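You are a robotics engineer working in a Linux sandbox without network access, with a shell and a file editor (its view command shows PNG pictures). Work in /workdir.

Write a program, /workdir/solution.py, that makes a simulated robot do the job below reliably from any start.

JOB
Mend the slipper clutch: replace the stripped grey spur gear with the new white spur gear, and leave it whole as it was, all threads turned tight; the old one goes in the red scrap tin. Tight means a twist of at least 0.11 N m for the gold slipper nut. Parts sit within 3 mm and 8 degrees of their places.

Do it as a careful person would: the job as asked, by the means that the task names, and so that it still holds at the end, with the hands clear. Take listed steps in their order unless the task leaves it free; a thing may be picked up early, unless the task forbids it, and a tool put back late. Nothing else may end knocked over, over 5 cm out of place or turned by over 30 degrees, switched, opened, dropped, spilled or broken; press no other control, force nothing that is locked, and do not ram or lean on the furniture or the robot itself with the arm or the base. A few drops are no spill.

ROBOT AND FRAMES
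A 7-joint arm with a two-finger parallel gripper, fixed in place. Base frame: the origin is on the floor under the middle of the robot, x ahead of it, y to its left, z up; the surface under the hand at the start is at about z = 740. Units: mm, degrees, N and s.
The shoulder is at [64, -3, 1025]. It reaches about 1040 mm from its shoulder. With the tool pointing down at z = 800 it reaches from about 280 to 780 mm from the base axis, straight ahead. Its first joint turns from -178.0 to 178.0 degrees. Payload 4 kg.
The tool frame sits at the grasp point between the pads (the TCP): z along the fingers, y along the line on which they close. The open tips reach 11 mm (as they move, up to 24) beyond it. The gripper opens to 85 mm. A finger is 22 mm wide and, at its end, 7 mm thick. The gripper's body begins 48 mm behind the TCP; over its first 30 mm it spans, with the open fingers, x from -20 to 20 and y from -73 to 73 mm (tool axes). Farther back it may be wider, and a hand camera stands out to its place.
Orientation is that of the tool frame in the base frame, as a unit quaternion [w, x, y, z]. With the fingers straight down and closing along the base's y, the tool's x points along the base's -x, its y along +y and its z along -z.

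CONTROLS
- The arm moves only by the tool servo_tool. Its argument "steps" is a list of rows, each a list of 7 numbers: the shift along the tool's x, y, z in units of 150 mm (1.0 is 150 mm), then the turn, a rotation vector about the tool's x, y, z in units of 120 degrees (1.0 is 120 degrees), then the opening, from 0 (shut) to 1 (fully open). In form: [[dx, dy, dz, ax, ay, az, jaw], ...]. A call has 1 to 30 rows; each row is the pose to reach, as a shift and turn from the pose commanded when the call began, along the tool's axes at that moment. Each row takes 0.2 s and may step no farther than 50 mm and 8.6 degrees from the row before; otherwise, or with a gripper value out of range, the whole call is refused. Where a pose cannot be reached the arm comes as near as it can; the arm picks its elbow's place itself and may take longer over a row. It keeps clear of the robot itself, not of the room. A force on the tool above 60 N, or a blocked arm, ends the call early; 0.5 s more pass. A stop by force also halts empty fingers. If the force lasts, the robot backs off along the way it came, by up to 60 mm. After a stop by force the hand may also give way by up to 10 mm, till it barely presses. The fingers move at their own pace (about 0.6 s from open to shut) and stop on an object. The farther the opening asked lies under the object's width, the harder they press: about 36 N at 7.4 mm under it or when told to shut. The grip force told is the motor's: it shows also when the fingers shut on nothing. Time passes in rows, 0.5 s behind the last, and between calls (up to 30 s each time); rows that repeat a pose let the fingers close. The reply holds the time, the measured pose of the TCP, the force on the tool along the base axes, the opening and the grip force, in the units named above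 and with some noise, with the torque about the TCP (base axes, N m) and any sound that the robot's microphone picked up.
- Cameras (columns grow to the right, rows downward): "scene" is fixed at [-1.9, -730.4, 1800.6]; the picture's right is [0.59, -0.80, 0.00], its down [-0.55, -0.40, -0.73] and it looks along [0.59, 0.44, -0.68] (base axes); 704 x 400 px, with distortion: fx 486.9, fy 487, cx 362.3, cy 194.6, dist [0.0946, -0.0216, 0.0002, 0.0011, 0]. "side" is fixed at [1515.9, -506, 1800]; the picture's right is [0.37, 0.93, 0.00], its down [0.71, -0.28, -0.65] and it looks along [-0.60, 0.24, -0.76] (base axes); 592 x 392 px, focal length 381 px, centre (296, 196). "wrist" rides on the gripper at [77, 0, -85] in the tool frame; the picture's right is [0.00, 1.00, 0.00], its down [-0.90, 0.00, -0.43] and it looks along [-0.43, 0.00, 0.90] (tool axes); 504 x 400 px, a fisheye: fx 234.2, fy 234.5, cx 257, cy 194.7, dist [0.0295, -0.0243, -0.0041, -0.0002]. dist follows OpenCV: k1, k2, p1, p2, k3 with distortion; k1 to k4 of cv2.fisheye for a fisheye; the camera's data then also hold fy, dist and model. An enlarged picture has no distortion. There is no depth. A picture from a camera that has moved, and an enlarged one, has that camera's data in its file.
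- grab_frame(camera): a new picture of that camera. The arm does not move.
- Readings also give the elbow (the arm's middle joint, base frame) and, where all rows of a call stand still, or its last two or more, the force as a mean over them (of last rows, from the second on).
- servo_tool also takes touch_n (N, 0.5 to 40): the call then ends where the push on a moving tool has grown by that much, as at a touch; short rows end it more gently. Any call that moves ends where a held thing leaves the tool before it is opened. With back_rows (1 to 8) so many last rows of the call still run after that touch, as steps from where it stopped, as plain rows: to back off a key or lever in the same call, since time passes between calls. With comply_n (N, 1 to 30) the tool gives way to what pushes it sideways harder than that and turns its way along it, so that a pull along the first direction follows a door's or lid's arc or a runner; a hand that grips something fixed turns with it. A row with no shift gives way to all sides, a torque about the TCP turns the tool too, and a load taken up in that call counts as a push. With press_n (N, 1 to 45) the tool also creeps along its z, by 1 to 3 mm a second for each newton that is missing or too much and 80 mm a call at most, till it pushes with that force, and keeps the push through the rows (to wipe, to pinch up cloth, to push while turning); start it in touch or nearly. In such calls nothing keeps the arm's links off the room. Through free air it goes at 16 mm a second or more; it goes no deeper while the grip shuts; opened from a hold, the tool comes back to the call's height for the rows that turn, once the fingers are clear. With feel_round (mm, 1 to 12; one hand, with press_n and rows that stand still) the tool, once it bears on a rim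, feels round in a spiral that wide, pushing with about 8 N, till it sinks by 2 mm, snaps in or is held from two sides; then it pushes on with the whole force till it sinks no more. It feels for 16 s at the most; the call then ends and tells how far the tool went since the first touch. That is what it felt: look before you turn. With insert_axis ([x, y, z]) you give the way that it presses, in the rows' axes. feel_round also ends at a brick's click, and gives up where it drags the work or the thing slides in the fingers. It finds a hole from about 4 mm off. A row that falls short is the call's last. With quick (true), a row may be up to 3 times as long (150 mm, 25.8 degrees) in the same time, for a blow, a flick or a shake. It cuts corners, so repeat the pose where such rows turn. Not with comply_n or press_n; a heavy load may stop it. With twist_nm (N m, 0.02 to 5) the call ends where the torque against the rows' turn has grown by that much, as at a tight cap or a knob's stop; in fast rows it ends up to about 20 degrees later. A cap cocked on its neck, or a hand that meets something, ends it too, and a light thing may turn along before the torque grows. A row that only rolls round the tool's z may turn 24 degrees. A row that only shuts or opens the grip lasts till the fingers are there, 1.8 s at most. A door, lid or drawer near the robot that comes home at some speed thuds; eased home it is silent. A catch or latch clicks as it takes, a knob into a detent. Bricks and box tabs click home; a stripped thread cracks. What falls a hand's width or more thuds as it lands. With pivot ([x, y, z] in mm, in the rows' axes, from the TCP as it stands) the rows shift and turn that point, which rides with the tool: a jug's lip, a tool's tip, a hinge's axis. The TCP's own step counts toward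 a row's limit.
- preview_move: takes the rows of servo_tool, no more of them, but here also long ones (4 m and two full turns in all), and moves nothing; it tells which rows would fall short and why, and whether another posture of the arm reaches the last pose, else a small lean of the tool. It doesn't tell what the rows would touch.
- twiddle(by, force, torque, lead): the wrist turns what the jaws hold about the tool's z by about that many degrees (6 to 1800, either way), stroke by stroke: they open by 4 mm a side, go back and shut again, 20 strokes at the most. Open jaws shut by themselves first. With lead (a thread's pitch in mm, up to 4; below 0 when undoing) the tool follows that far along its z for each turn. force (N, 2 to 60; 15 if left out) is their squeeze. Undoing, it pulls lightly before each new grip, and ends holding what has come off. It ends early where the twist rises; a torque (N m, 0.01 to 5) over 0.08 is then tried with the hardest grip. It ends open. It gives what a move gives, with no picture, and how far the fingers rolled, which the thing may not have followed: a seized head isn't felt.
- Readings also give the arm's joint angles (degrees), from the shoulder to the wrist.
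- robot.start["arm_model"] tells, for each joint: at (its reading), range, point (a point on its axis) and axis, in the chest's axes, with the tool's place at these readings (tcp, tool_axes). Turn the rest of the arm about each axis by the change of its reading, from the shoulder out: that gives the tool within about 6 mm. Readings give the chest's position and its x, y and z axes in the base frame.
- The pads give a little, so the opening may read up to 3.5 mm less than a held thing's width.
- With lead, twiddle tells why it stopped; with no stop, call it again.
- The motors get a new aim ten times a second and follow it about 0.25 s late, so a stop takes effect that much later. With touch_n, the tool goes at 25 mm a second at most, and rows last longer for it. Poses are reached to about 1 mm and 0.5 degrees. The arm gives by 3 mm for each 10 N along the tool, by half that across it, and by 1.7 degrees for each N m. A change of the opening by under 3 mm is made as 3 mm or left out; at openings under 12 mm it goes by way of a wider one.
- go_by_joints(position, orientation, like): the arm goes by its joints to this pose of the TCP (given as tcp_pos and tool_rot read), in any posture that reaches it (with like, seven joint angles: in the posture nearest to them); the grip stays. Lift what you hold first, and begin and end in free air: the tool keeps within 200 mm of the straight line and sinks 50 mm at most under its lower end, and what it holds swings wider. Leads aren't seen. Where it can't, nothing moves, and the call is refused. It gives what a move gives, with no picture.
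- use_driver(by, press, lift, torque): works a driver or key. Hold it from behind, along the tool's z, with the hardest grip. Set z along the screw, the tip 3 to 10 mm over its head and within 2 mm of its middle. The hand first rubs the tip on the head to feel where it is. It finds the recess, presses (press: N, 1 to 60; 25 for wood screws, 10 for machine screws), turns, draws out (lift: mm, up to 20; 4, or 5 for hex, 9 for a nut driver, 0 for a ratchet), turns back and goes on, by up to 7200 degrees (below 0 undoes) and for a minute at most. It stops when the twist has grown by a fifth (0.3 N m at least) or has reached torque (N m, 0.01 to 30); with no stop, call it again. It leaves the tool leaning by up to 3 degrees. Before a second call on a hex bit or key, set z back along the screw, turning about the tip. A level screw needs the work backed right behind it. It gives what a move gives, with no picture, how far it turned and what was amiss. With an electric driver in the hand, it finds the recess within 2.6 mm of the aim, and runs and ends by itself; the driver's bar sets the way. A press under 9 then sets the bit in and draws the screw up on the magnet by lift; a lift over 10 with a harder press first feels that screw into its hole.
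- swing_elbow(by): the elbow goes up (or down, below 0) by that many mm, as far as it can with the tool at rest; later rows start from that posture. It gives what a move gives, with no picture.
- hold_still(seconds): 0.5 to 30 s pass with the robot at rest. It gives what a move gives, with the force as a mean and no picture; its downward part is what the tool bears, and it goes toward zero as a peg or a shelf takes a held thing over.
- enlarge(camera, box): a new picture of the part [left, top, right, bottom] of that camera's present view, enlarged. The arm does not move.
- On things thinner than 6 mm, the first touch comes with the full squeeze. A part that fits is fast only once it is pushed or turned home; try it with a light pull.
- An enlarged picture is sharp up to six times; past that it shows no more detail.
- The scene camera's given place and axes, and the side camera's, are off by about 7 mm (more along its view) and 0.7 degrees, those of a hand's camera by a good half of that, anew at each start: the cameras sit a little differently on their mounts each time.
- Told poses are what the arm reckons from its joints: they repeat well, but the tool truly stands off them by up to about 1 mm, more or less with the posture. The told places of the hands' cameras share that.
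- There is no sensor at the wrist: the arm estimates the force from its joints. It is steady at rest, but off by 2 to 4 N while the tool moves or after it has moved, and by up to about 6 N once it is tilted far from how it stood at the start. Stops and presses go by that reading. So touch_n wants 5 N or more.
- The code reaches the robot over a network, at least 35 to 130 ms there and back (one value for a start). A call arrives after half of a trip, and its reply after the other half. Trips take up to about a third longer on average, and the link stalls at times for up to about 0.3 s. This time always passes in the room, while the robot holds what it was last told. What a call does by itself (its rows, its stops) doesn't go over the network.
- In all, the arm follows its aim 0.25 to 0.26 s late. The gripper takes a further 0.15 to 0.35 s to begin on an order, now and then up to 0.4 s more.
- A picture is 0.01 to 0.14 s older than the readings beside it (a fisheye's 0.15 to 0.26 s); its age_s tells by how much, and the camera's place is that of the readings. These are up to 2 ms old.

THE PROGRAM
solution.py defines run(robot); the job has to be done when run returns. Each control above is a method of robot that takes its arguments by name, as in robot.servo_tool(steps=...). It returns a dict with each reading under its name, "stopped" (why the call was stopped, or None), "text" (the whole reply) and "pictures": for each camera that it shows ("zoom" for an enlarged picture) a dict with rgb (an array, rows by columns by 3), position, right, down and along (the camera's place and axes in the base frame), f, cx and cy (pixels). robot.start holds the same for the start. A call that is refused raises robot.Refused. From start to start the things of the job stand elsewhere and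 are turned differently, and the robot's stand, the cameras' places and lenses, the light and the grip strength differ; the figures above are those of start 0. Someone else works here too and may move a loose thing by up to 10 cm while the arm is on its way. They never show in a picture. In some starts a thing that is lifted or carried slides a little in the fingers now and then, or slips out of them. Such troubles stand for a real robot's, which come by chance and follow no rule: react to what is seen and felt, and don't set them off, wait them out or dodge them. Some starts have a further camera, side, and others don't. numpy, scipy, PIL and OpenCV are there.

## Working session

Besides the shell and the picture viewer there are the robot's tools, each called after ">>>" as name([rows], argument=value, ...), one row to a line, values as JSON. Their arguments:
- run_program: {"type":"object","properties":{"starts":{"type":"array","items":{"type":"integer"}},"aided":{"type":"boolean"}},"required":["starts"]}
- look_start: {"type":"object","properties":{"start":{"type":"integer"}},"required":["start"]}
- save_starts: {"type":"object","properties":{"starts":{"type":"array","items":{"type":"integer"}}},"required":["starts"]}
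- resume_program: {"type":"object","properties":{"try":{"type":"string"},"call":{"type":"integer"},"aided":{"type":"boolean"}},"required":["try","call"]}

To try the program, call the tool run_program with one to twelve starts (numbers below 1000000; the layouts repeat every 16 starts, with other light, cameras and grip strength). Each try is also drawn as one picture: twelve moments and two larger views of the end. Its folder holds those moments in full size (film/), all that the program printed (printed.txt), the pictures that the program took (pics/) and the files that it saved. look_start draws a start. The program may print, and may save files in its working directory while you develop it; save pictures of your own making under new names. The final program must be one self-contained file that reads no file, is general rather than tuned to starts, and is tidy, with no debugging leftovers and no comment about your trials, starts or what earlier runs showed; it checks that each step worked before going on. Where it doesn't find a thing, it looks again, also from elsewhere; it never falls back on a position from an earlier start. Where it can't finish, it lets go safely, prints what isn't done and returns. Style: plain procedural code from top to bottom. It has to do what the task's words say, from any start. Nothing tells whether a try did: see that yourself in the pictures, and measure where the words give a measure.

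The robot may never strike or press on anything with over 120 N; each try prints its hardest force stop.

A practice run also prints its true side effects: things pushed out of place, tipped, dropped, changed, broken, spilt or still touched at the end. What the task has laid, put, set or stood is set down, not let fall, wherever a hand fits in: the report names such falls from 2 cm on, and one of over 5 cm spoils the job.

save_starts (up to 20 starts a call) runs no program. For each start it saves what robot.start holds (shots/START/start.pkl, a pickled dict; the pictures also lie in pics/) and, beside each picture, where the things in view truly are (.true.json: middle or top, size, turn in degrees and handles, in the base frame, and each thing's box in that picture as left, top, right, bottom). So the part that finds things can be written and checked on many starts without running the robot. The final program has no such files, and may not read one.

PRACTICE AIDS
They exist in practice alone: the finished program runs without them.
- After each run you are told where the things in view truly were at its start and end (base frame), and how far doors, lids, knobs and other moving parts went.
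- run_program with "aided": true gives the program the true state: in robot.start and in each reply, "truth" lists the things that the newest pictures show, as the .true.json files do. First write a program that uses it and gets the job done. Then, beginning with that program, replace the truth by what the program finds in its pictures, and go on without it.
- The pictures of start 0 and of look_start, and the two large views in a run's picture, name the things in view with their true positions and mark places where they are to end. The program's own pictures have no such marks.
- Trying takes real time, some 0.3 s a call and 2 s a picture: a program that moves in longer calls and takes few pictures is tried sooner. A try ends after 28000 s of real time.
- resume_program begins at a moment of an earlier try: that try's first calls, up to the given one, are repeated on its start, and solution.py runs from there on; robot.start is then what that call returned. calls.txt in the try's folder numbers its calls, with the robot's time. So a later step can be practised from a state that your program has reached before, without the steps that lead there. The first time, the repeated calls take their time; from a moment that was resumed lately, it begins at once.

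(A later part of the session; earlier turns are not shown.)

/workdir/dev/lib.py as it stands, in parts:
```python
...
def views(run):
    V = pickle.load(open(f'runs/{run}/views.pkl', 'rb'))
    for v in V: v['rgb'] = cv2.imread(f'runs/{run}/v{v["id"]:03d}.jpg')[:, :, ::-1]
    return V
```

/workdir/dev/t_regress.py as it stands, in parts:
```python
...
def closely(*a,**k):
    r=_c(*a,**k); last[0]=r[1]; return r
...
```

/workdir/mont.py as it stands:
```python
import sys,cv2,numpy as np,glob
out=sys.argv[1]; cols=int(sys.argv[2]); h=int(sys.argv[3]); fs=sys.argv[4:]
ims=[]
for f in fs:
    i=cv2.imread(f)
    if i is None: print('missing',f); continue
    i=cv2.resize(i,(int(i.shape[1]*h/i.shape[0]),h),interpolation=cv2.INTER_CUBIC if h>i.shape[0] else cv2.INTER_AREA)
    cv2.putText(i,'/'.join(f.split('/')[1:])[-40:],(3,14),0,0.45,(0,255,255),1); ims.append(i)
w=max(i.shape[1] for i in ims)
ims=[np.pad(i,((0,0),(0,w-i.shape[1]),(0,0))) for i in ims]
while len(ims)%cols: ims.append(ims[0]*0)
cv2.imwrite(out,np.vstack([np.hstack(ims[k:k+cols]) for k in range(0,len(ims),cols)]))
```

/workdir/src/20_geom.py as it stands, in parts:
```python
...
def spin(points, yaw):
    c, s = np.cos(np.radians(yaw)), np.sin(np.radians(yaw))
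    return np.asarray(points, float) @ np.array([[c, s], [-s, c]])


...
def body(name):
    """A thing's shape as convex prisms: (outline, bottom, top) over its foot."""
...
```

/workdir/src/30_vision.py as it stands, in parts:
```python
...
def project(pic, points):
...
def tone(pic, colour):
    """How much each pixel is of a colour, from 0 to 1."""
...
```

```bash
cd /workdir; cat src/40_motion.py src/50_find.py
```

```text
# ---------------------------------------------------------------- the arm

def pointing_down(yaw):
    return Rotation.from_euler('z', yaw, degrees=True).as_matrix() @ np.diag([1.0, -1.0, -1.0])


def hand_yaw():
    return float(np.degrees(np.arctan2(S['tool'][1, 0], S['tool'][0, 0])))


def bearing(xy):
    return float(np.degrees(np.arctan2(xy[1] - S['axis'][1], xy[0] - S['axis'][0])))


def note(reply, adopt=True):
    """Keep a reply's readings; adopt: the pose that the arm aims at is now the one that it has."""
    w, x, y, z = reply['tool_rot']
    S.update(reply=reply, tcp=np.array(reply['tcp_pos'], float), tool=Rotation.from_quat([x, y, z, w]).as_matrix())
    S['heard'] += str(reply.get('heard') or '')
    if adopt:
        S.update(aim=S['tcp'].copy(), aim_tool=S['tool'].copy(), landings=1)
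    return reply


def fell_short(reply):
    return any(key.startswith('out of reach') for key in reply)


def servo(rows, **options):
    """Run rows of shift (mm) and turn (degrees), and keep track of the pose that the arm aims at.

    Each move lands a little off its aim, so the aim is reckoned from the rows and only averaged with the readings.
    """
    steps = [[*(np.asarray(row[:3]) / 150).tolist(), *(np.asarray(row[3:]) / 120).tolist(), S['jaw'] / 85] for row in rows]
    reply = S['robot'].servo_tool(steps=steps, **options)
    adopt = bool(reply['stopped']) or fell_short(reply) or 'press_n' in options
    note(reply, adopt)
    if not adopt:
        S['aim'] = S['aim'] + S['aim_tool'] @ rows[-1][:3]
        S['aim_tool'] = S['aim_tool'] @ Rotation.from_rotvec(rows[-1][3:], degrees=True).as_matrix()
        if np.linalg.norm(reply['wrist_force']) < 5 and np.linalg.norm(rows[-1][:3]) > 1.5 and 'touch_n' not in options:
            S['landings'] = min(S['landings'] + 1, 6) if np.linalg.norm(S['tcp'] - S['aim']) < 3 else 1
            S['aim'] += (S['tcp'] - S['aim']) / S['landings']
            off = Rotation.from_matrix(S['aim_tool'].T @ S['tool']).as_rotvec()
            S['aim_tool'] = S['aim_tool'] @ Rotation.from_rotvec(off / S['landings']).as_matrix()
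    return reply


def move(point, tool=None, step=40.0, **options):
    """Go straight to a pose, step mm a row. True if nothing stopped the arm."""
    tool = pointing_down(S['yaw']) if tool is None else tool
    while True:
        shift = S['aim_tool'].T @ (np.asarray(point, float) - S['aim'])
        turn = Rotation.from_matrix(S['aim_tool'].T @ tool).as_rotvec(degrees=True)
        count = max(1, int(np.ceil(max(np.linalg.norm(shift) / step, np.linalg.norm(turn) / 8))))
        reply = servo([np.r_[shift, turn] * (i + 1) / count for i in range(min(count, 30))], **options)
        if reply['stopped'] or count <= 30 or fell_short(reply):
            return not reply['stopped']


def rise(z, **options):
    return S['aim'][2] > z - 2 or move([*S['aim'][:2], z], **options)


def feel_down(point, force, step=1.0):
    """Feel down to just past a point, and again after an early touch. Gives how far over the point the hand stays."""
    last = np.inf
    while point[2] + 1 < S['tcp'][2] < last - 1:
        last = S['tcp'][2]
        move(np.asarray(point) - [0, 0, 2.5], step=step, touch_n=force)
    return S['tcp'][2] - point[2]


def feel_round():
    """Let the held part feel for the shaft. True once the shaft is in its hole."""
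    return 'two sides' in (servo([np.zeros(6)] * 2, press_n=8, feel_round=5)['stopped'] or '')


def wrist_angle(xy, yaw):
    """What the last joint would read with the hand over xy at that yaw."""
    return wrap(S['reply']['joint angles'][6] + yaw - hand_yaw() - bearing(xy) + bearing(S['tcp']))


def travel(xy, yaw, z=TRAVEL_Z):
    """Go up, turn the hand the way that its last joint allows, and go over xy at the height z."""
    if apart(S['aim'], xy) > 20 or abs(wrap(yaw - hand_yaw())) > 10:
        if not rise(z, step=30):
            return False
    roll = S['reply']['joint angles'][6] - wrist_angle(xy, yaw) - wrap(bearing(xy) - bearing(S['tcp']))
    S['yaw'] = yaw
    count = int(np.ceil(abs(roll) / 20))
    if count > 1 and servo([[0, 0, 0, 0, 0, roll * (i + 1) / count] for i in range(count)])['stopped']:
        return False
    if apart(S['aim'], xy) > 20 and S['aim'][2] > z + 2:
        if not move([*xy[:2], min(S['aim'][2], max(z, TRAVEL_Z + 25))]):
            return False
    return move([*xy[:2], z])


def set_fingers(opening):
    S['jaw'] = float(opening)
    return servo([np.zeros(6)])['finger_gap']


def twiddle(**options):
    reply = note(S['robot'].twiddle(**options))
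    S['yaw'] = hand_yaw()
    S['jaw'] = 0.0 if reply['gripper_force'] > 3 else min(85.0, reply['finger_gap'])
    return reply['stopped'] or ''


def look(point, radius, settle=True):
    """An enlarged picture from the hand's camera of what lies within radius of a point."""
    if settle:
        note(S['robot'].hold_still(seconds=0.5), adopt=False)
    lens = S['lens']
    carry = S['tool'] @ lens['tool'].T
    lens = corrected(dict(lens, position=S['tcp'] + carry @ (lens['position'] - lens['tcp']), tool=S['tool'],
                          **{key: carry @ lens[key] for key in ('right', 'down', 'along')}), S['mount'])
    rows, columns = lens['rgb'].shape[:2]
    half = int(np.clip(lens['f'] * np.arctan(radius / np.linalg.norm(point[:3] - lens['position'])), 42, 150))
    u, v = np.clip(project(lens, point[:3]), half, [columns - half, rows - half]).astype(int).tolist()
    reply = S['robot'].enlarge(camera='wrist', box=[u - half, v - half, u + half, v + half])
    return corrected(dict(reply['pictures']['zoom'], tool=S['tool']), S['mount'])


def wide_look():
    note(S['robot'].hold_still(seconds=0.5), adopt=False)
    reply = S['robot'].grab_frame(camera='wrist')
    return corrected(dict(reply['pictures']['wrist'], tool=S['tool']), S['mount'])


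# ---------------------------------------------------------------- finding things

def find_board():
    """Find the blue board in the pictures at hand, go over it and make sure from there."""
    robot = S['robot']
    for attempt in range(2):
        for camera in ('wrist', 'scene', 'side'):
            if camera not in robot.start['pictures']:
                continue
            pic = (robot.grab_frame(camera=camera) if attempt else robot.start)['pictures'][camera]
            board, contrast = match(pic, tone(pic, 'board'), 'board', [250, 0, BOARD_Z, 0], 800, 8, 200, 40, np.arange(-90, 90, 5))
            if contrast < 0.3:
                continue
            if spin(S['axis'] - board[:2], -board[3])[1] > 0:
                board[3] += 180
            xy = within_reach(beside(board, -150, -20), 600)
            x, y, z, w = Rotation.from_matrix(pointing_down(board[3])).as_quat().tolist()
            like = [bearing(xy), 30, 0, 80, 0, 70, float(wrap(board[3] - bearing(xy)))]
            try:
                note(robot.go_by_joints(position=[*xy.tolist(), SURVEY_Z + 40], orientation=[w, x, y, z], like=like))
            except robot.Refused:
                travel(xy, board[3], max(S['aim'][2], SURVEY_Z + 40))
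            S['yaw'] = board[3]
            if measure_board(board):
                return
            rise(SURVEY_Z + 40)
    raise RuntimeError('the blue board is not found')


def measure_board(guess):
    travel(within_reach(beside(guess, -110, 0), 610), guess[3], SURVEY_Z)
    pic = wide_look()
    board, contrast = match(pic, tone(pic, 'board'), 'board', guess, 120, 2, 25, 25, np.arange(-10, 11, 1))
    if contrast > 0.28:
        S['board'] = board
    return contrast > 0.28


def within_reach(xy, limit):
    offset = np.asarray(xy[:2]) - S['axis']
    return S['axis'] + offset * min(1.0, limit / np.linalg.norm(offset))


def level(xy):
    """The height of what a loose thing at xy stands on."""
    x, y = seen_from(S['board'], xy)
    if apart((x, y), BOSS) < 12:
        return BOSS_Z
    return BOARD_Z if abs(y) < 110 and (abs(x) < 240 or x < -270) else TABLE_Z


def see(name, pic, guess, reach):
    """A thing's place in a picture, within reach of a guess; or None."""
    if name == 'gearbox':
        place, contrast = closely(pic, 'red', 'mount', guess, reach, 5, 3, np.arange(-12, 13, 3))
        covered = sample(pic, tone(pic, 'red'), grid(place, 0, 0, 12, 12, MOUNT_Z)).mean() < 0.3
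        return place if contrast > 0.4 and covered else None
    if name == 'tin':
        place, contrast = closely(pic, 'red', 'tin', guess, reach, 14, 6, np.arange(-90, 90, 6), res=0.5)
        return place if contrast > 0.6 else None
    if name == 'cover':
        return see_lettering(pic, guess, reach)
    if 'gear' in name:
        found = see_pads(name, pic, guess, reach)
        return None if found is None else found[0]
    place, contrast = closely(pic, PARTS[name]['colour'], name, guess, reach, 14, 3)
    return place if contrast > 0.55 else None


def likely_pixels(name, pic):
    """Where a thing may show in a picture: the gearbox mid-board, a loose thing around it, clear of the fingers."""
    def hull(*points):
        return cv2.convexHull(project(pic, np.vstack(points)).astype(np.int32))

    mask = np.zeros(pic['rgb'].shape[:2], np.uint8)
    if name == 'gearbox':
        return cv2.fillConvexPoly(mask, hull(grid(S['board'], 0, 0, 130, 110, MOUNT_Z)), 1)
    small = name in ('nut', 'spring', 'plate')
    cv2.fillConvexPoly(mask, hull(grid(S['board'], 0, -35, 265, 170, BOARD_Z) if small else grid(S['board'], -50, -10, 340, 210, BOARD_Z)), 1)
    mask[int(project(pic, S['tcp'] + S['tool'] @ [11, 0, 22])[1]):] = 0
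    return cv2.fillConvexPoly(mask, hull(grid(S['gearbox'], 8, 0, 48, 36, MOUNT_Z), grid(S['gearbox'], 0, 0, 17, 17, 868)), 0)


def survey(name, near=None):
    """Look for a thing from high up: first over a point near which it should be, then from other sides. Or None."""
    board = S['board']
    shape, colour, radius, turns = {
        'gearbox': ('mount', 'red', 52, np.arange(-40, 41, 8)),
        'tin': ('tin', 'red', 60, np.arange(-90, 90, 10)),
        'cover': ('cover', 'black', 41, np.arange(-180, 180, 15)),
    }.get(name) or (name, PARTS[name]['colour'], PARTS[name]['radius'], (0,))
    z = MOUNT_Z if name == 'gearbox' else BOARD_Z
    spots = [beside(board, x, y) for x, y in ((-110, 0), (0, -60), (-200, -70), (-130, 60), (110, -60), (60, 60), (-60, -140))]
    for xy, reach in ([] if near is None else [(near, 115)]) + [(spot, 200) for spot in spots]:
        travel(within_reach(xy, 610), board[3], SURVEY_Z)
        pic = wide_look()
        image = tone(pic, colour) * likely_pixels(name, pic)
        for _ in range(5):
            guess, contrast = match(pic, image, shape, [*xy[:2], z, board[3]], reach, 1.2, 5 if name == 'gearbox' else 40, 5, turns)
            if contrast < 0.28:
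                break
            u, v = project(pic, guess[:3]).astype(int).tolist()
            cv2.circle(image, (u, v), int(0.8 * radius * pic['f'] / (pic['position'][2] - z)) + 3, 0.0, -1)
            guess[2] = z if name in ('gearbox', 'tin') else level(guess)
            place = see(name, look(guess, radius + 30, settle=False), guess, 15)
            if place is not None:
                return place
    return None


def find(name, near=None):
    S[name] = survey(name, near)
    if S[name] is None:
        raise RuntimeError(f'the {name} is not found')


def calibrate():
    """Measure how the hand's camera sits on its mount, from the new gear's pads seen from several sides."""
    for _ in range(3):
        find('new gear')
        gear = S['new gear']
        low = gear[2] + 60 if apart(gear, S['gearbox']) > 160 else TRAVEL_Z
        views = []
        for x, y, z, turn in ((0, 0, TRAVEL_Z + 10, 0), (-40, 45, low + 50, 0), (0, 0, low, -70), (0, 0, low, 0), (0, 0, low, 110)):
            S['yaw'] = S['board'][3] + turn
            point = [*(gear[:2] + spin([x, y], S['board'][3])), z]
            move(point) if views else travel(point, S['yaw'], z)
            pic = look(gear, 42)
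            found = see_pads('new gear', pic, gear, 25)
            if found is None:
                break
            gear[3] = found[0][3]
            if not views:
                gear = found[0]
            views.append((pic, project(pic, found[1])))
        else:
            top = gear[2] + PARTS['new gear']['height']
            fit = least_squares(mount_errors, np.r_[np.zeros(6), gear[:2], top, gear[3]], args=(views, top))
            if np.sqrt(np.mean(fit.fun ** 2)) < 3:
                S['mount'] = fit.x[:6]
                S['new gear'] = np.array([fit.x[6], fit.x[7], gear[2], fit.x[9]])
                return
    raise RuntimeError('the new gear is not seen clearly')


def mount_errors(values, views, top):
    """How far the pads lie from where a mount (6 values) and a gear (x, y, z, yaw) would put them, in usual errors."""
    pads = np.c_[spin(circle(PAD_CIRCLE, corners=6), values[9]) + values[6:8], np.full(6, values[8])]
    errors = [values[:3] / 4, values[3:6] / 0.4, [(values[8] - top) / 0.5]]
    for pic, pixels in views:
        off = (project(corrected(pic, values[:6]), pads) - pixels) * np.linalg.norm(pads[0] - pic['position']) / pic['f']
        errors += [off.mean(0) / 0.15, (off - off.mean(0)).ravel() / 0.025]
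    return np.concatenate(errors)


def over_gearbox(z=TRAVEL_Z + 10):
    """Bring the hand over the shaft and measure the gearbox's place from there. False if the arm was stopped."""
    for _ in range(4):
        box = S['gearbox']
        if not travel(box, box[3], z):
            return False
        place = see('gearbox', look(np.r_[beside(box, 12, 0), MOUNT_Z], 62), box, 25)
        if place is None:
            find('gearbox')
            continue
        S['gearbox'] = place
        if apart(place, box) < 8 and abs(wrap(place[3] - box[3])) < 5:
            return True
    raise RuntimeError('the gearbox is not seen clearly')


def on_shaft(name):
    """Where a part belongs."""
    box = S['gearbox']
    return np.array([box[0], box[1], PARTS[name]['seat'], box[3]])


def off_seat(name):
    """How far from its place on the shaft a part is seen; one that sits high is seen off to the side."""
    over_gearbox()
    place = on_shaft(name)
    pic = look(place + [0, 0, PARTS[name]['height'], 0], 38, settle=False)
    if name == 'spring':
        seen, contrast = match(pic, 1 - tone(pic, 'purple'), name, place, 3, 0.2, 2, 2)
        seen = seen if contrast > 0.35 else None
    else:
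        seen = see(name, pic, place, 10)
    return np.inf if seen is None else apart(seen, place)
```

```bash
cd /workdir; cat src/60_room.py src/70_job.py
```

```text
# ---------------------------------------------------------------- room for the hand

def footprint(name):
    """A part's middle along its own x, and its half length and half width."""
    return (7, 34, 27) if name == 'cover' else (0, PARTS[name]['radius'], PARTS[name]['radius'])


def things_around(skip):
    """Points spread over the tops of all things but one."""
    points = [grid(S['board'], *box) for box in FIXTURES] + [grid(S['gearbox'], *box) for box in GEARBOX]
    points += [grid(place, 0, 0, 25, 25, 800) for place in S['blocked']]
    if skip != 'tin':
        points.append(grid(S['tin'], 0, 0, 45, 40, 778))
    for name, part in PARTS.items():
        if name != skip and S.get(name) is not None:
            x, half_length, half_width = footprint(name)
            points.append(grid(S[name], x, 0, half_length, half_width, S[name][2] + part['height']))
    return np.vstack(points)


def clearance(points, xy, z, yaw, opening, load=None):
    """The least sideways distance from the points to the hand with its TCP at xy, z, and to its load.

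    The boxes (x, half length, half width, bottom over the TCP): fingertips, fingers, knuckles, wrist and camera.
    """
    boxes = [(0, 11, opening / 2 + 9, -26), (0, 14, opening / 2 + 24, -12), (0, 20, 73, 5), (0, 46, 46, 70), (75, 30, 38, 60)]
    x, y = spin(points[:, :2] - xy[:2], -yaw).T
    least = 99.0
    for middle, half_length, half_width, bottom in boxes + ([load] if load else []):
        high = points[:, 2] > z + bottom
        if high.any():
            gaps = np.maximum([abs(x[high] - middle) - half_length, abs(y[high]) - half_width], 0)
            least = min(least, np.hypot(*gaps).min())
    return least


def opening_for(name):
    return PARTS[name]['width'] + 14


def best_yaw(name, place, z, opening, yaws):
    """Of the yaws, in the order of liking, the first that leaves the hand good room, or else the roomiest."""
    points = things_around(name)
    points = points[np.linalg.norm(points[:, :2] - place[:2], axis=1) > opening / 2 - 7]
    yaws = [yaw for yaw in yaws if abs(wrist_angle(place, yaw)) < 165]
    room = [min(clearance(points, place, z, yaw, opening), 8) for yaw in yaws]
    return yaws[int(np.argmax(room))]


def parking(name):
    """A free place for a part near the gearbox, on the board or else just before it; its yaw is that of the hand."""
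    board = S['board']
    points = things_around(name)
    middle, half_length, half_width = footprint(name)
    load = (middle, half_length + 4, half_width + 4, -99)
    busy = [S['tin']] + ([] if S.get('new gear') is None else [S['new gear']])
    best, best_worth = None, -np.inf
    for x in range(-200, 101, 6):
        for y in (*range(-90, 91, 6), -142):
            xy = beside(board, x, y)
            liking = (0.04 * min(*(apart(xy, other) for other in busy), 70 + half_length) - 0.02 * np.hypot(x, y)
                      - 0.03 * max(x, 0) - 0.02 * max(y, 0) - 0.02 * max(apart(xy, S['axis']) - 620, 0) - (3 if y < -110 else 0))
            for turn in (0, -90, 90, 180):
                place = np.array([*xy, level(xy), board[3] + turn])
                across = spin([[middle - half_length, half_width], [middle + half_length, -half_width]], turn)[:, 1] + y
                if (liking + 12 > best_worth and (abs(across).max() < 100 or abs(across + 142).max() < 20)
                        and 340 < apart(xy, S['axis']) < 685 and abs(wrist_angle(xy, place[3])) < 160):
                    room = clearance(points, xy, place[2] + PARTS[name]['grip'], place[3], opening_for(name), load)
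                    worth = liking + min(room, 12) - 0.01 * abs(turn)
                    if room > 2 and worth > best_worth:
                        best, best_worth = place, worth
    if best is None:
        raise RuntimeError(f'there is no room for the {name}')
    return best


# ---------------------------------------------------------------- holding parts

def holding(name):
    return S['jaw'] == 0 and abs(S['reply']['finger_gap'] - PARTS[name]['width']) < 3.5


def carry_z(name):
    return max(TRAVEL_Z, SHAFT_TOP + 18 + PARTS[name]['grip'])


def grip(name, place):
    """Close the fingers on a part, and remember how it sits in them, as a place in the hand's axes."""
    S['jaw'] = opening_for(name)
    z = max(place[2] + PARTS[name]['grip'], min(place[2], BOARD_Z + 4) + FINGER_LENGTH - 1)
    move([*place[:2], z + 28], step=25)
    for step in (5, 2):
        if S['tcp'][2] > z + 3:
            move([*place[:2], z], step=step, touch_n=12)
    if S['tcp'][2] < z + 3:
        set_fingers(0)
    if not holding(name):
        set_fingers(opening_for(name))
        return False
    S['held'] = np.array([seen_from([*S['tcp'], hand_yaw()], place)[0], 0, place[2] - S['tcp'][2], wrap(place[3] - hand_yaw())])
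    return True


def check_hold(name):
    """Whether the part is still held. If so, measure how far it has turned and slid along the fingers.

    The camera looks in at a slant, so a part that has slid up or down is seen ahead of its place or behind it.
    """
    if not holding(name):
        return False
    if name != 'spring':
        hand, held = np.r_[S['tcp'], hand_yaw()], S['held']
        guess = np.r_[beside(hand, held[0], 0), hand[2:] + held[2:]]
        pic = look(guess + [0, 0, PARTS[name]['height'], 0], 32, settle=False)
        seen = see(name, pic, guess, 8)
        if seen is not None:
            eye, depth = seen_from(hand, pic['position'])[0], pic['position'][2] - guess[2] - PARTS[name]['height']
            held[2] += depth * (1 - (eye - held[0]) / (eye - seen_from(hand, seen)[0]))
            held[3] = wrap(seen[3] - hand[3])
    return True


def tcp_for(place):
    """Where the TCP has to be for the held part to be at a place."""
    return np.r_[place[:2] - spin(S['held'][:2], S['yaw']), place[2] - S['held'][2]]


def let_go(name, spare=9):
    set_fingers(PARTS[name]['width'] + spare)
    rise(S['tcp'][2] + 30, step=6)


def take_off(name):
    """Take a part off the shaft."""
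    S['jaw'] = opening_for(name)
    if not (over_gearbox() and grip(name, on_shaft(name))):
        return False
    if name == 'nut':
        if not any('come off' in twiddle(by=-1800, lead=-PITCH, force=30) for _ in range(4)):
            return False
        S['held'][0] = seen_from([*S['tcp'], hand_yaw()], S['gearbox'])[0]
    return rise(carry_z(name) - 10, step=4, touch_n=30) and holding(name)


def fetch(name):
    """Pick a part up from where it lies; where it has gone from there, look for it."""
    part = PARTS[name]
    turns = [0, 180, 30, -30, 60, -60, 90, -90, 120, -120, 150, -150]
    for _ in range(6):
        place = S[name]
        first = S['board'][3] if 'gear' in name else place[3]
        yaw = best_yaw(name, place, place[2] + part['grip'], opening_for(name), first + np.array(turns))
        S['jaw'] = opening_for(name)
        if not (travel(place, yaw) and move([*place[:2], place[2] + part['grip'] + 45])):
            continue
        seen = see(name, look(place + [0, 0, part['height'] / 2, 0], part['radius'] + 25), place, 15)
        if seen is None:
            find(name, place)
            continue
        S[name] = np.r_[seen[:2], level(seen), seen[3]]
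        if np.linalg.norm(S[name][:3] - place[:3]) > 6:
            continue
        if grip(name, seen) and rise(S['tcp'][2] + 16, step=4) and holding(name):
            S[name] = None
            return True
        turns = turns[2:] + turns[:2]
    raise RuntimeError(f'the {name} cannot be picked up')


# ---------------------------------------------------------------- putting parts down

def park(name):
    """Set the held part down on a free place of the board."""
    for _ in range(4):
        place = parking(name)
        if not (travel(place, place[3], carry_z(name)) and move(tcp_for(place) + [0, 0, 55]) and holding(name)):
            return False
        note(S['robot'].hold_still(seconds=0.5), adopt=False)
        check_hold(name)
        point = tcp_for(place)
        move(point + [0, 0, 8], step=5, touch_n=12)
        high = feel_down(point, 5)
        if not holding(name):
            return False
        if high < 5:
            let_go(name)
            rise(point[2] + 45)
            place[3] += S['held'][3]
            S[name] = see(name, look(place + [0, 0, PARTS[name]['height'] / 2, 0], PARTS[name]['radius'] + 25), place, 15)
            return S[name] is not None
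        S['blocked'].append(place)
    raise RuntimeError(f'the {name} cannot be set down')


def over_tin():
    """Bring the hand beside the tin, with the fingers along its length, and measure it. Gives the picture, or None."""
    for _ in range(4):
        tin = S['tin']
        yaws = tin[3] + 90 + np.array([0, 180, 20, -20, 160, 200, 35, -35, 145, 215])
        yaws = sorted(yaws, key=lambda yaw: abs(wrap(yaw - tin[3] - 90, 180)) + abs(wrap(yaw - S['board'][3])) / 20)
        yaw = best_yaw('tin', tin, 776, 50, yaws)
        if not travel(tin[:2] - spin([45, 0], yaw), yaw):
            return None
        pic = look(tin + [0, 0, 15, 0], 105)
        seen = see('tin', pic, tin, 40)
        if seen is None:
            find('tin', tin)
            continue
        S['tin'] = seen
        if apart(seen, tin) < 10 and abs(wrap(seen[3] - tin[3], 180)) < 12:
            return pic
    raise RuntimeError('the tin is not seen clearly')


def in_tin(name):
    if over_tin() is None:
        return False
    floor = S['tin'] + [0, 0, 4, 0]
    return see(name, look(floor, 50, settle=False), floor, 22) is not None


def scrap(name):
    """Lay the held part in the tin."""
    if over_tin() is None or not check_hold(name):
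        return False
    point = tcp_for(np.r_[S['tin'][:2], TABLE_Z + 4])
    move(point + [0, 0, 70])
    move(point + [0, 0, 40], step=15)
    high = feel_down(point, 5, step=1.5)
    if high > 22 or not holding(name):
        return False
    let_go(name, 5)
    return in_tin(name)


def slide_on(name):
    """Slide the held part down the shaft to its seat."""
    if not (over_gearbox(carry_z(name)) and check_hold(name)):
        return False
    place = on_shaft(name)
    if name == 'new gear':
        S['yaw'] = place[3] - wrap(S['held'][3], 60)
    point = tcp_for(place)
    move(point + [0, 0, SHAFT_TOP + 8 - place[2]], step=10)
    for _ in range(3):
        if feel_down(point, 8, step=2) < 2 or not holding(name):
            break
        feel_round()
        point[:2] = S['tcp'][:2]
    if S['tcp'][2] > point[2] + 5 or not holding(name):
        return False
    let_go(name)
    return off_seat(name) < 1.8


def screw_on(name):
    """Feel the held nut onto the shaft's tip and turn it till two goes running end at the twist asked for."""
    if not (over_gearbox(carry_z(name)) and check_hold(name)):
        return False
    tip = tcp_for(np.r_[S['gearbox'][:2], SHAFT_TOP])
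    move(tip + [0, 0, 7], step=10)
    feel_down(tip - [0, 0, 4], 5)
    if not (holding(name) and feel_round() and holding(name)):
        return False
    tight = 0
    for _ in range(7):
        why = twiddle(by=1080, lead=PITCH, force=30, torque=TWIST)
        tight = tight + 1 if 'torque' in why else 0
        if tight == 2 or 'nothing' in why:
            break
    let_go(name)
    return tight == 2 and off_seat(name) < 1.4


def snap_on(name):
    """Set the held cover on its rim, and push on its top with shut fingers till it is heard to snap home."""
    if not (over_gearbox(carry_z(name)) and check_hold(name)):
        return False
    place = on_shaft(name)
    S.update(yaw=place[3] - S['held'][3], heard='')
    point = tcp_for(place)
    move(point + [0, 0, 48], step=10)
    move(point + [0, 0, 10], step=4, touch_n=8)
    if feel_down(point, 6) > 5 or not holding(name):
        return False
    let_go(name, 14)
    if off_seat(name) > 4:
        return False
    set_fingers(0)
    top = np.r_[beside(S['gearbox'], 3, 0), place[2] + PARTS[name]['height'] + FINGER_LENGTH]
    move(top + [0, 0, 8], step=10)
    feel_down(top, 5)
    for force in (30, 38, 45):
        if 'snap' not in S['heard']:
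            servo([np.zeros(6)] * 12, press_n=force)
    move(S['aim'] + [0, 0, 35], step=10)
    S['jaw'] = opening_for(name)
    return off_seat(name) < 2 and 'snap' in S['heard']


# ---------------------------------------------------------------- the job

def bring(name, put):
    """Take a part up and put it where it has to go. After a miss, set it down afresh or find it, and try again.

    S[name] is the place where a part lies loose, and None while it is on the shaft or in the hand.
    """
    S['part'] = name
    for attempt in range(4):
        if attempt:
            near = S['tcp'].copy()
            rise(carry_z(name) + 10, step=5, touch_n=30)
            if not (holding(name) and park(name)):
                S['jaw'] = opening_for(name)
                S[name] = None if off_seat(name) < 5 else survey(name, near)
        if (take_off(name) if S.get(name) is None else fetch(name)) and put(name):
            return
    raise RuntimeError(f'the {name} does not get to its place')


def get_bearings():
    find_board()
    find('gearbox')
    calibrate()
    measure_board(S['board'])
    find('gearbox')
    find('tin')


def leave():
    """Set down what is held, and take the hand clear."""
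    name = S.get('part')
    try:
        if name and holding(name):
            rise(carry_z(name), step=5, touch_n=30)
            park(name)
    except (RuntimeError, S['robot'].Refused) as trouble:
        print('Not set down:', trouble)
    move([*S['aim'][:2], max(S['aim'][2], TRAVEL_Z + 35)], step=15)


def run(robot):
    S.clear()
    S.update(robot=robot, mount=np.zeros(6), jaw=85.0, heard='', blocked=[], axis=np.array(robot.start['arm_model']['point'][0][:2]))
    note(robot.start)
    S['yaw'] = hand_yaw()
    S['lens'] = dict(robot.start['pictures']['wrist'], tool=S['tool'], tcp=S['tcp'])
    steps = [('cover', park), ('nut', park), ('spring', park), ('plate', park), ('old gear', scrap),
             ('new gear', slide_on), ('plate', slide_on), ('spring', slide_on), ('nut', screw_on), ('cover', snap_on)]
    try:
        get_bearings()
        while steps:
            bring(*steps[0])
            del steps[0]
        if not in_tin('old gear'):
            find('old gear', S['tin'])
            bring('old gear', scrap)
        print('Done.')
    except (RuntimeError, robot.Refused) as trouble:
        print(f'Not done: {trouble}. Left to do:', ', '.join(f'{name} ({put.__name__})' for name, put in steps) or 'old gear (scrap)')
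    leave()
```

```bash
cd /workdir; cat sm.sh build.sh dev/hook.py dev/trace.py dev/lib.py dev/events.py; ls runs/022_start113; ./sm.sh runs/022_start113 200 | head -60
```

```text
#!/bin/bash
# short log of a run
grep -v ' \. \|closely\|<- survey\|<- over_g\|over_gearbox\| check_hold [a-z ]*$\| off_seat [a-z ]*$\|best_yaw\|<- .* None\| feel_down \[\|twiddle by\|see gearbox.*\] $\| grip [a-z ]* \[' runs/$1/log.txt | sed -E 's/<pic ([0-9]+)> \[[^]]*\]/p\1/; s/ +/ /g; s/\.0([,)])/\1/g' | grep -v 'PIC.*{}' | cut -c1-${2:-170}
#!/bin/bash
# ./build.sh [dev]
cd /workdir; cat src/*.py > solution.py
if [ "$1" = dev ]; then cat dev/trace.py dev/hook.py >> solution.py; fi
python -m py_compile solution.py && wc -l solution.py


# ======================= DEV ONLY
import pickle, time as _time
_LOG = open('log.txt', 'w'); _N = [0, 0]; _PICS = []; _LAST = [{}]
np.set_printoptions(precision=2, suppress=True, linewidth=250)
def _log(*a):
    _LOG.write('%6.1f ' % S.get('reply', {}).get('time', 0) + '  ' * _N[1] + ' '.join(str(x) for x in a) + '\n'); _LOG.flush()
_SHORT = {'new white spur gear': 'new', 'black gear cover': 'cover', 'red scrap tin': 'tin', 'test gearbox': 'box'}
def _truth(reply):
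    out = {}
    for t in reply.get('truth') or []:
        n = t['name']
        if 'centre' in t and (n in _SHORT or 'slipper' in n or 'spur' in n or 'plate' in n) and 'leaflet' not in n:
            out[_SHORT.get(n, n.split()[-1] if 'gear' not in n else 'old')] = (*t['centre'], t['yaw'], t['tilt'])
    return out
def _fmt(x):
    if isinstance(x, dict): return '<pic %s>' % x.get('id', '')
    if isinstance(x, np.ndarray) and x.size > 8: return '<arr>'
    if isinstance(x, (list, tuple)): return '[' + ' '.join(_fmt(v) for v in x) + ']'
    if isinstance(x, (float, np.floating)): return '%.2f' % x
    return str(x)
def _trace(name, enter=True):
    f = globals()[name]
    def g(*a, **k):
        args = ' '.join([_fmt(x) for x in a] + ['%s=%s' % (n, _fmt(v)) for n, v in k.items()])
        if enter: _log(name, args); _N[1] += 1
        try: r = f(*a, **k)
        finally:
            if enter: _N[1] -= 1
        _log(('<- ' + name) if enter else name + ' ' + args + ' ->', _fmt(r), ('held ' + _fmt(S['held'])) if name in ('check_hold', 'grip') and 'held' in S else '', ('mount ' + _fmt(S['mount'])) if name == 'calibrate' else '')
        return r
    g.__name__ = name; globals()[name] = g
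def _keep(name):
    f = globals()[name]
    def g(*a, **k):
        pic = f(*a, **k); pic['id'] = _N[0]; _N[0] += 1
        tr = _truth(_LAST[0])
        cv2.imwrite('v%03d.jpg' % pic['id'], pic['rgb'][:, :, ::-1], [1, 95])
        _PICS.append(dict(pic, rgb=None, tcp=S['tcp'], truth=tr, gap=S['reply']['finger_gap'], mount=S['mount']))
        pickle.dump(_PICS, open('views.pkl', 'wb'))
        old = S.setdefault('_truth', {})
        _log('PIC', pic['id'], 'tcp', S['tcp'], 'yaw %.1f' % hand_yaw(), {n: v for n, v in tr.items() if old.get(n) != v})
        old.update(tr)
        return pic
    globals()[name] = g
_note = note
def note(reply, adopt=True):
    r = _note(reply, adopt)
    if not reply.get('pictures') or reply['stopped']:
        known = ('stopped', 'text', 'time', 'tcp_pos', 'tool_rot', 'wrist_force', 'moment', 'finger_gap', 'gripper_force', 'joint angles', 'elbow', 'chest position', 'chest axes', 'pictures', 'truth', 'arm_model')
        extra = {k: v for k, v in reply.items() if k not in known and 'mean' not in k and 'joints allow' not in k}
        _log('.', S['tcp'], 'yaw %.1f' % hand_yaw(), 'F', reply['wrist_force'], 'gap', reply['finger_gap'], 'q7', reply['joint angles'][6], reply['stopped'] or '', extra or '')
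    return r
for _n in ('look', 'wide_look'): _keep(_n)
for _n in _TRACE_IN: _trace(_n)
for _n in _TRACE_OUT: _trace(_n, False)
_run = run
def run(robot):
    t = _time.time()
    def spy(f):
        def g(**k):
            _LAST[0] = f(**k); return _LAST[0]
        return g
    robot.enlarge = spy(robot.enlarge); robot.grab_frame = spy(robot.grab_frame)
    try: _run(robot)
    finally: print('sim', S['reply']['time'], 'real', round(_time.time() - t), 'pics', _N[0])

_TRACE_IN = ('find_board', 'survey', 'calibrate', 'over_gearbox', 'off_seat', 'grip', 'check_hold', 'take_off', 'park', 'fetch', 'scrap', 'slide_on', 'screw_on', 'snap_on', 'in_tin', 'feel_down', 'feel_round', 'twiddle', 'leave')
_TRACE_OUT = ('see', 'closely', 'parking', 'best_yaw')
import sys, time, pickle, glob, json; sys.path.insert(0, 'dev')
for f in sorted(glob.glob('src/*.py')): exec(open(f).read())
np.set_printoptions(precision=2, suppress=True, linewidth=190)
def views(run):
    V = pickle.load(open(f'runs/{run}/views.pkl', 'rb'))
    for v in V: v['rgb'] = cv2.imread(f'runs/{run}/v{v["id"]:03d}.jpg')[:, :, ::-1]
    return V
# one line per run: everything out of the ordinary
import re, sys, glob
for d in sorted(glob.glob(f'runs/{sys.argv[1]}_*')):
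    ev=[]; L=open(d+'/log.txt').read().split('\n'); started=False; cur=''; seat=[]
    for l in L:
        t=l[:6].strip(); b=re.sub(r' +',' ',l[6:]).strip()
        m=re.match(r'(take_off|fetch|park|scrap|slide_on|screw_on|snap_on) (.*)',b)
        if m: started=True; cur=m[1]+' '+m[2]
        if re.match(r'<- (take_off|fetch|park|scrap|slide_on|screw_on|snap_on|grip|check_hold|in_tin|over_gearbox|feel_round) False',b): ev.append(f'{t} {cur}: {b[3:30].split(" held")[0]}')
        if b.startswith('survey') and started: ev.append(f'{t} {b[:16]}')
        if b.startswith('feel_round') and 'nut' not in cur: ev.append(f'{t} {cur} feel_round')
        if b.startswith('see') and b.endswith('None'): ev.append(f'{t} {b.split(" [")[0]} None')
        if 'thud' in b: ev.append(f'{t} thud')
        if 'out of reach' in b: ev.append(f'{t} short')
        m=re.search(r'stopped in row \d+: (.{25})',b)
        if m and not m[1].startswith(('the force on the tool cha','it sank and')): ev.append(f'{t} {m[1]}')
        m=re.match(r'<- off_seat (\S+)',b)
        if m: seat.append(m[1])
    print(d[5:], 'seats', ' '.join(seat), '|', '; '.join(ev)[:900])
calls.txt
film
film.png
log.txt
pics
printed.txt
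solution.py
v000.jpg
v001.jpg
v002.jpg
v003.jpg
v004.jpg
v005.jpg
v006.jpg
v007.jpg
v008.jpg
v009.jpg
v010.jpg
v011.jpg
v012.jpg
v013.jpg
v014.jpg
v015.jpg
v016.jpg
v017.jpg
v018.jpg
v019.jpg
v020.jpg
views.pklgrep: runs/runs/022_start113/log.txt: No such file or directory
```

```bash
cd /workdir; grep -v ' \. ' runs/022_start113/log.txt | cut -c1-260 | head -24; python mont.py m.png 3 400 runs/022_start113/v00{0,1,2,3,4,5}.jpg
```

```text
   0.0 find_board 
  13.3   PIC 0 tcp [ 664.7   11.  1000.5] yaw -45.2 {'new': (555.0, 60.0, 761.0, -45.0, 0), 'cover': (744.0, -61.0, 843.0, -45.0, 0), 'box': (739.0, -56.0, 804.0, -45.0, 0), 'tin': (588.0, -66.0, 758.0, 49.0, 12)}
  13.3 <- find_board None  
  13.3 survey gearbox None
  15.5   PIC 1 tcp [ 661.1   23.7 1000. ] yaw -45.2 {}
  15.5   PIC 2 tcp [ 661.1   23.7 1000. ] yaw -45.2 {}
  15.5   closely <pic 2> red mount [741.84 -57.64 818.   -45.03] 15 5 3 <arr> -> [[743.83 -57.93 818.   -45.67] 0.33]  
  15.5   see gearbox <pic 2> [741.84 -57.64 818.   -45.03] 15 -> None  
  15.5   PIC 3 tcp [ 661.1   23.7 1000. ] yaw -45.2 {}
  15.5   closely <pic 3> red mount [600.58 -46.7  818.   -40.6 ] 15 5 3 <arr> -> [[600.98 -45.63 818.   -40.55] 0.39]  
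  15.5   see gearbox <pic 3> [600.58 -46.7  818.   -40.6 ] 15 -> None  
  18.8   PIC 4 tcp [ 663.3  -91.  1000.3] yaw -45.2 {}
  18.8   PIC 5 tcp [ 663.3  -91.  1000.3] yaw -45.2 {}
  18.8   closely <pic 5> red mount [740.98 -53.84 818.   -43.41] 15 5 3 <arr> -> [[737.83 -53.09 818.   -44.92] 0.35]  
  18.8   see gearbox <pic 5> [740.98 -53.84 818.   -43.41] 15 -> None  
  18.8   PIC 6 tcp [ 663.3  -91.  1000.3] yaw -45.2 {}
  18.8   closely <pic 6> red mount [627.15 -54.01 818.   -41.73] 15 5 3 <arr> -> [[610.61 -70.17 818.   -41.22] 0.30]  
  18.8   see gearbox <pic 6> [627.15 -54.01 818.   -41.73] 15 -> None  
  22.5   PIC 7 tcp [548.5  38.5 999.8] yaw -45.1 {}
  22.5   PIC 8 tcp [548.5  38.5 999.8] yaw -45.1 {}
  22.5   closely <pic 8> red mount [614.94 -40.63 818.   -43.7 ] 15 5 3 <arr> -> [[597.99 -52.38 818.   -50.24] 0.20]  
  22.5   see gearbox <pic 8> [614.94 -40.63 818.   -43.7 ] 15 -> None  
  25.6   PIC 9 tcp [665.4  77.3 999.8] yaw -45.0 {}
  25.6   PIC 10 tcp [665.4  77.3 999.8] yaw -45.0 {}
```

View /workdir/m.png

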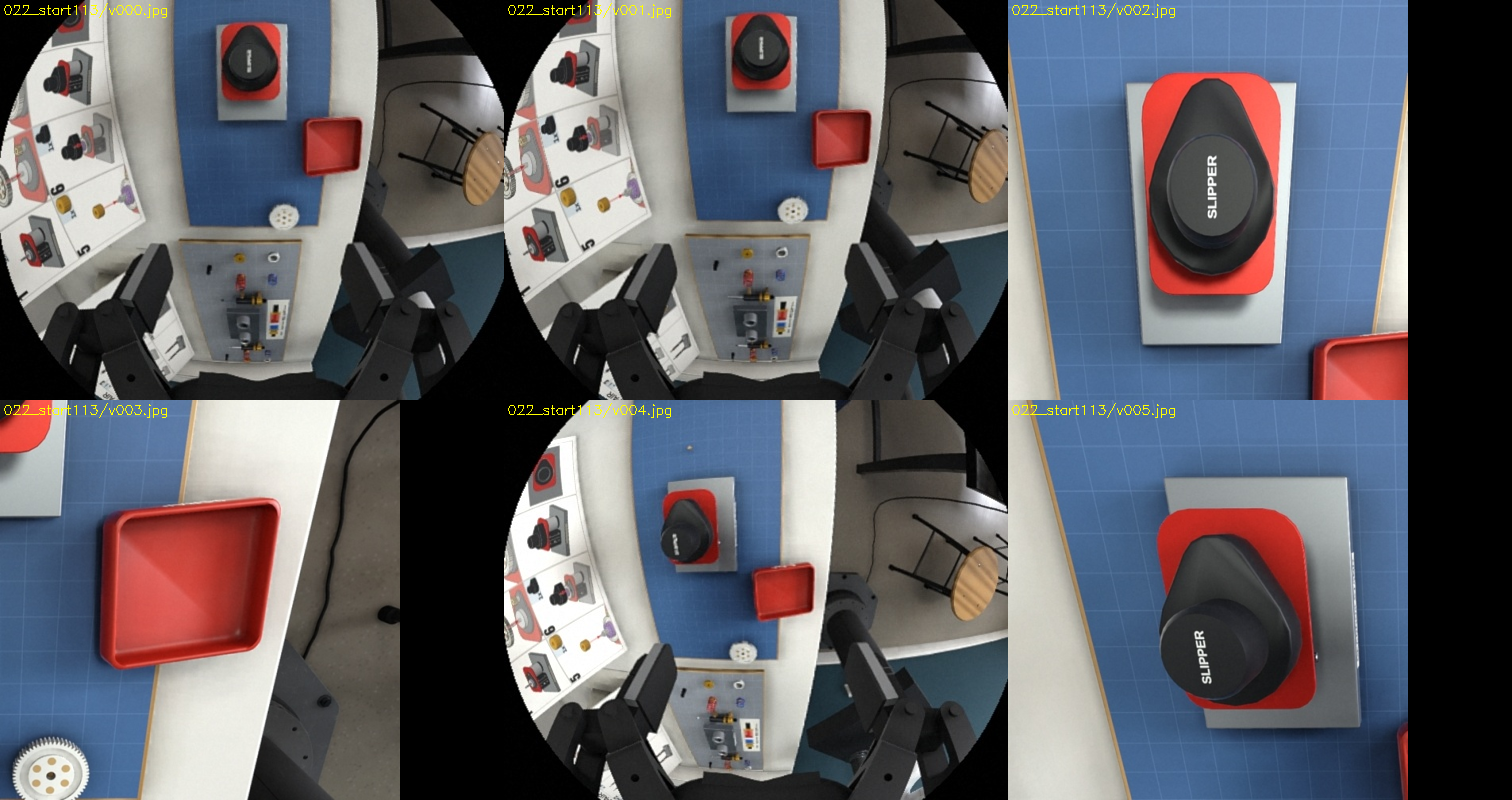

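```bash
cd /workdir; cat > dev/t_ov.py <<'E'
exec(open('dev/lib.py').read())
V=views('022_start113')
out=[]
for i,g in ((2,[741.84,-57.64,818,-45.03]),(5,[740.98,-53.84,818,-43.41])):
    p=V[i]; print(p['position'],p['f'],p['rgb'].shape, p['mount'])
    pl,c=closely(p,'red','mount',np.array(g),15,5,3,np.arange(-12,13,3))
    print(pl,c)
    t=(tone(p,'red')*255).astype(np.uint8); im=np.dstack([t]*3).copy()
    o=spin(body('mount')[0][0],pl[3])+pl[:2]
    h=cv2.convexHull(project(p,np.c_[o,np.full(len(o),818)]).astype(np.int32))
    cv2.polylines(im,[h],True,(0,0,255),1); out.append(im)
cv2.imwrite('m.png',np.hstack([cv2.resize(o,(600,600)) for o in out]))
E
python dev/t_ov.py; grep -h "closely.*mount" runs/022_*/log.txt | sed -E 's/.* ([0-9.]+)\] *$/\1/' | sort -n | awk '{a[NR]=$1} END{for(i=1;i<=NR;i+=int(NR/30))printf "%s ",a[i]}'; for r in runs/022_*; do echo $r $(grep -m1 "closely.*mount" $r/log.txt | sed -E 's/.* ([0-9.]+)\] *$/\1/') $(grep -m1 '<- calibrate' $r/log.txt); done
```

```text
[ 715.6  -30.8 1084.6] 569.8 (504, 504, 3) [0. 0. 0. 0. 0. 0.]
[743.81 -57.95 818.   -45.42] 0.3416738212108612
[ 717.6 -145.7 1084.7] 702.8 (504, 504, 3) [0. 0. 0. 0. 0. 0.]
[737.83 -53.08 818.   -44.95] 0.3474026322364807
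0.12 0.35 0.39 0.50 0.53 0.54 0.55 0.56 0.58 0.65 0.68 0.71 0.74 0.75 0.76 0.77 0.79 0.81 0.81 0.83 0.85 0.85 0.86 0.86 0.87 0.87 0.87 0.87 0.88 0.88 0.88 0.88 0.89 runs/022_start112 0.73 35.0 <- calibrate None mount [ 0.25 -0.49 1.84 -0.31 0.22 -0.23]
runs/022_start113 0.33
runs/022_start114 0.82 35.0 <- calibrate None mount [-2.12 -0.74 -3.32 -0.68 -0.35 0.26]
runs/022_start115 0.81 27.5 <- calibrate None mount [ 4. 0.66 -4.69 0.03 -0.06 -0.43]
runs/022_start116 0.83 31.1 <- calibrate None mount [ 1.39 2.03 -3.94 0.12 0.05 -0.18]
runs/022_start117 0.71 28.5 <- calibrate None mount [-1.41 0.38 1.2 0.05 0.16 0.08]
runs/022_start118 0.82 30.4 <- calibrate None mount [ 2.71 2.59 -2.7 -0.27 0. -0.02]
runs/022_start119 0.81 30.8 <- calibrate None mount [-3.07 0.21 -1.33 0.54 -0.32 -0.01]
runs/022_start120 0.81 36.6 <- calibrate None mount [-0.16 -0.2 -3.69 -0.09 0.19 -0.02]
runs/022_start121 0.81 29.9 <- calibrate None mount [-3.32 -1.33 -3.69 -0.38 0.11 0.1 ]
runs/022_start122 0.81 36.5 <- calibrate None mount [-0.05 -2.33 -5.17 -0.24 -0.21 0.63]
runs/022_start123 0.48 31.7 <- calibrate None mount [ 0.37 0.5 5.58 0.17 -0.01 0.21]
```

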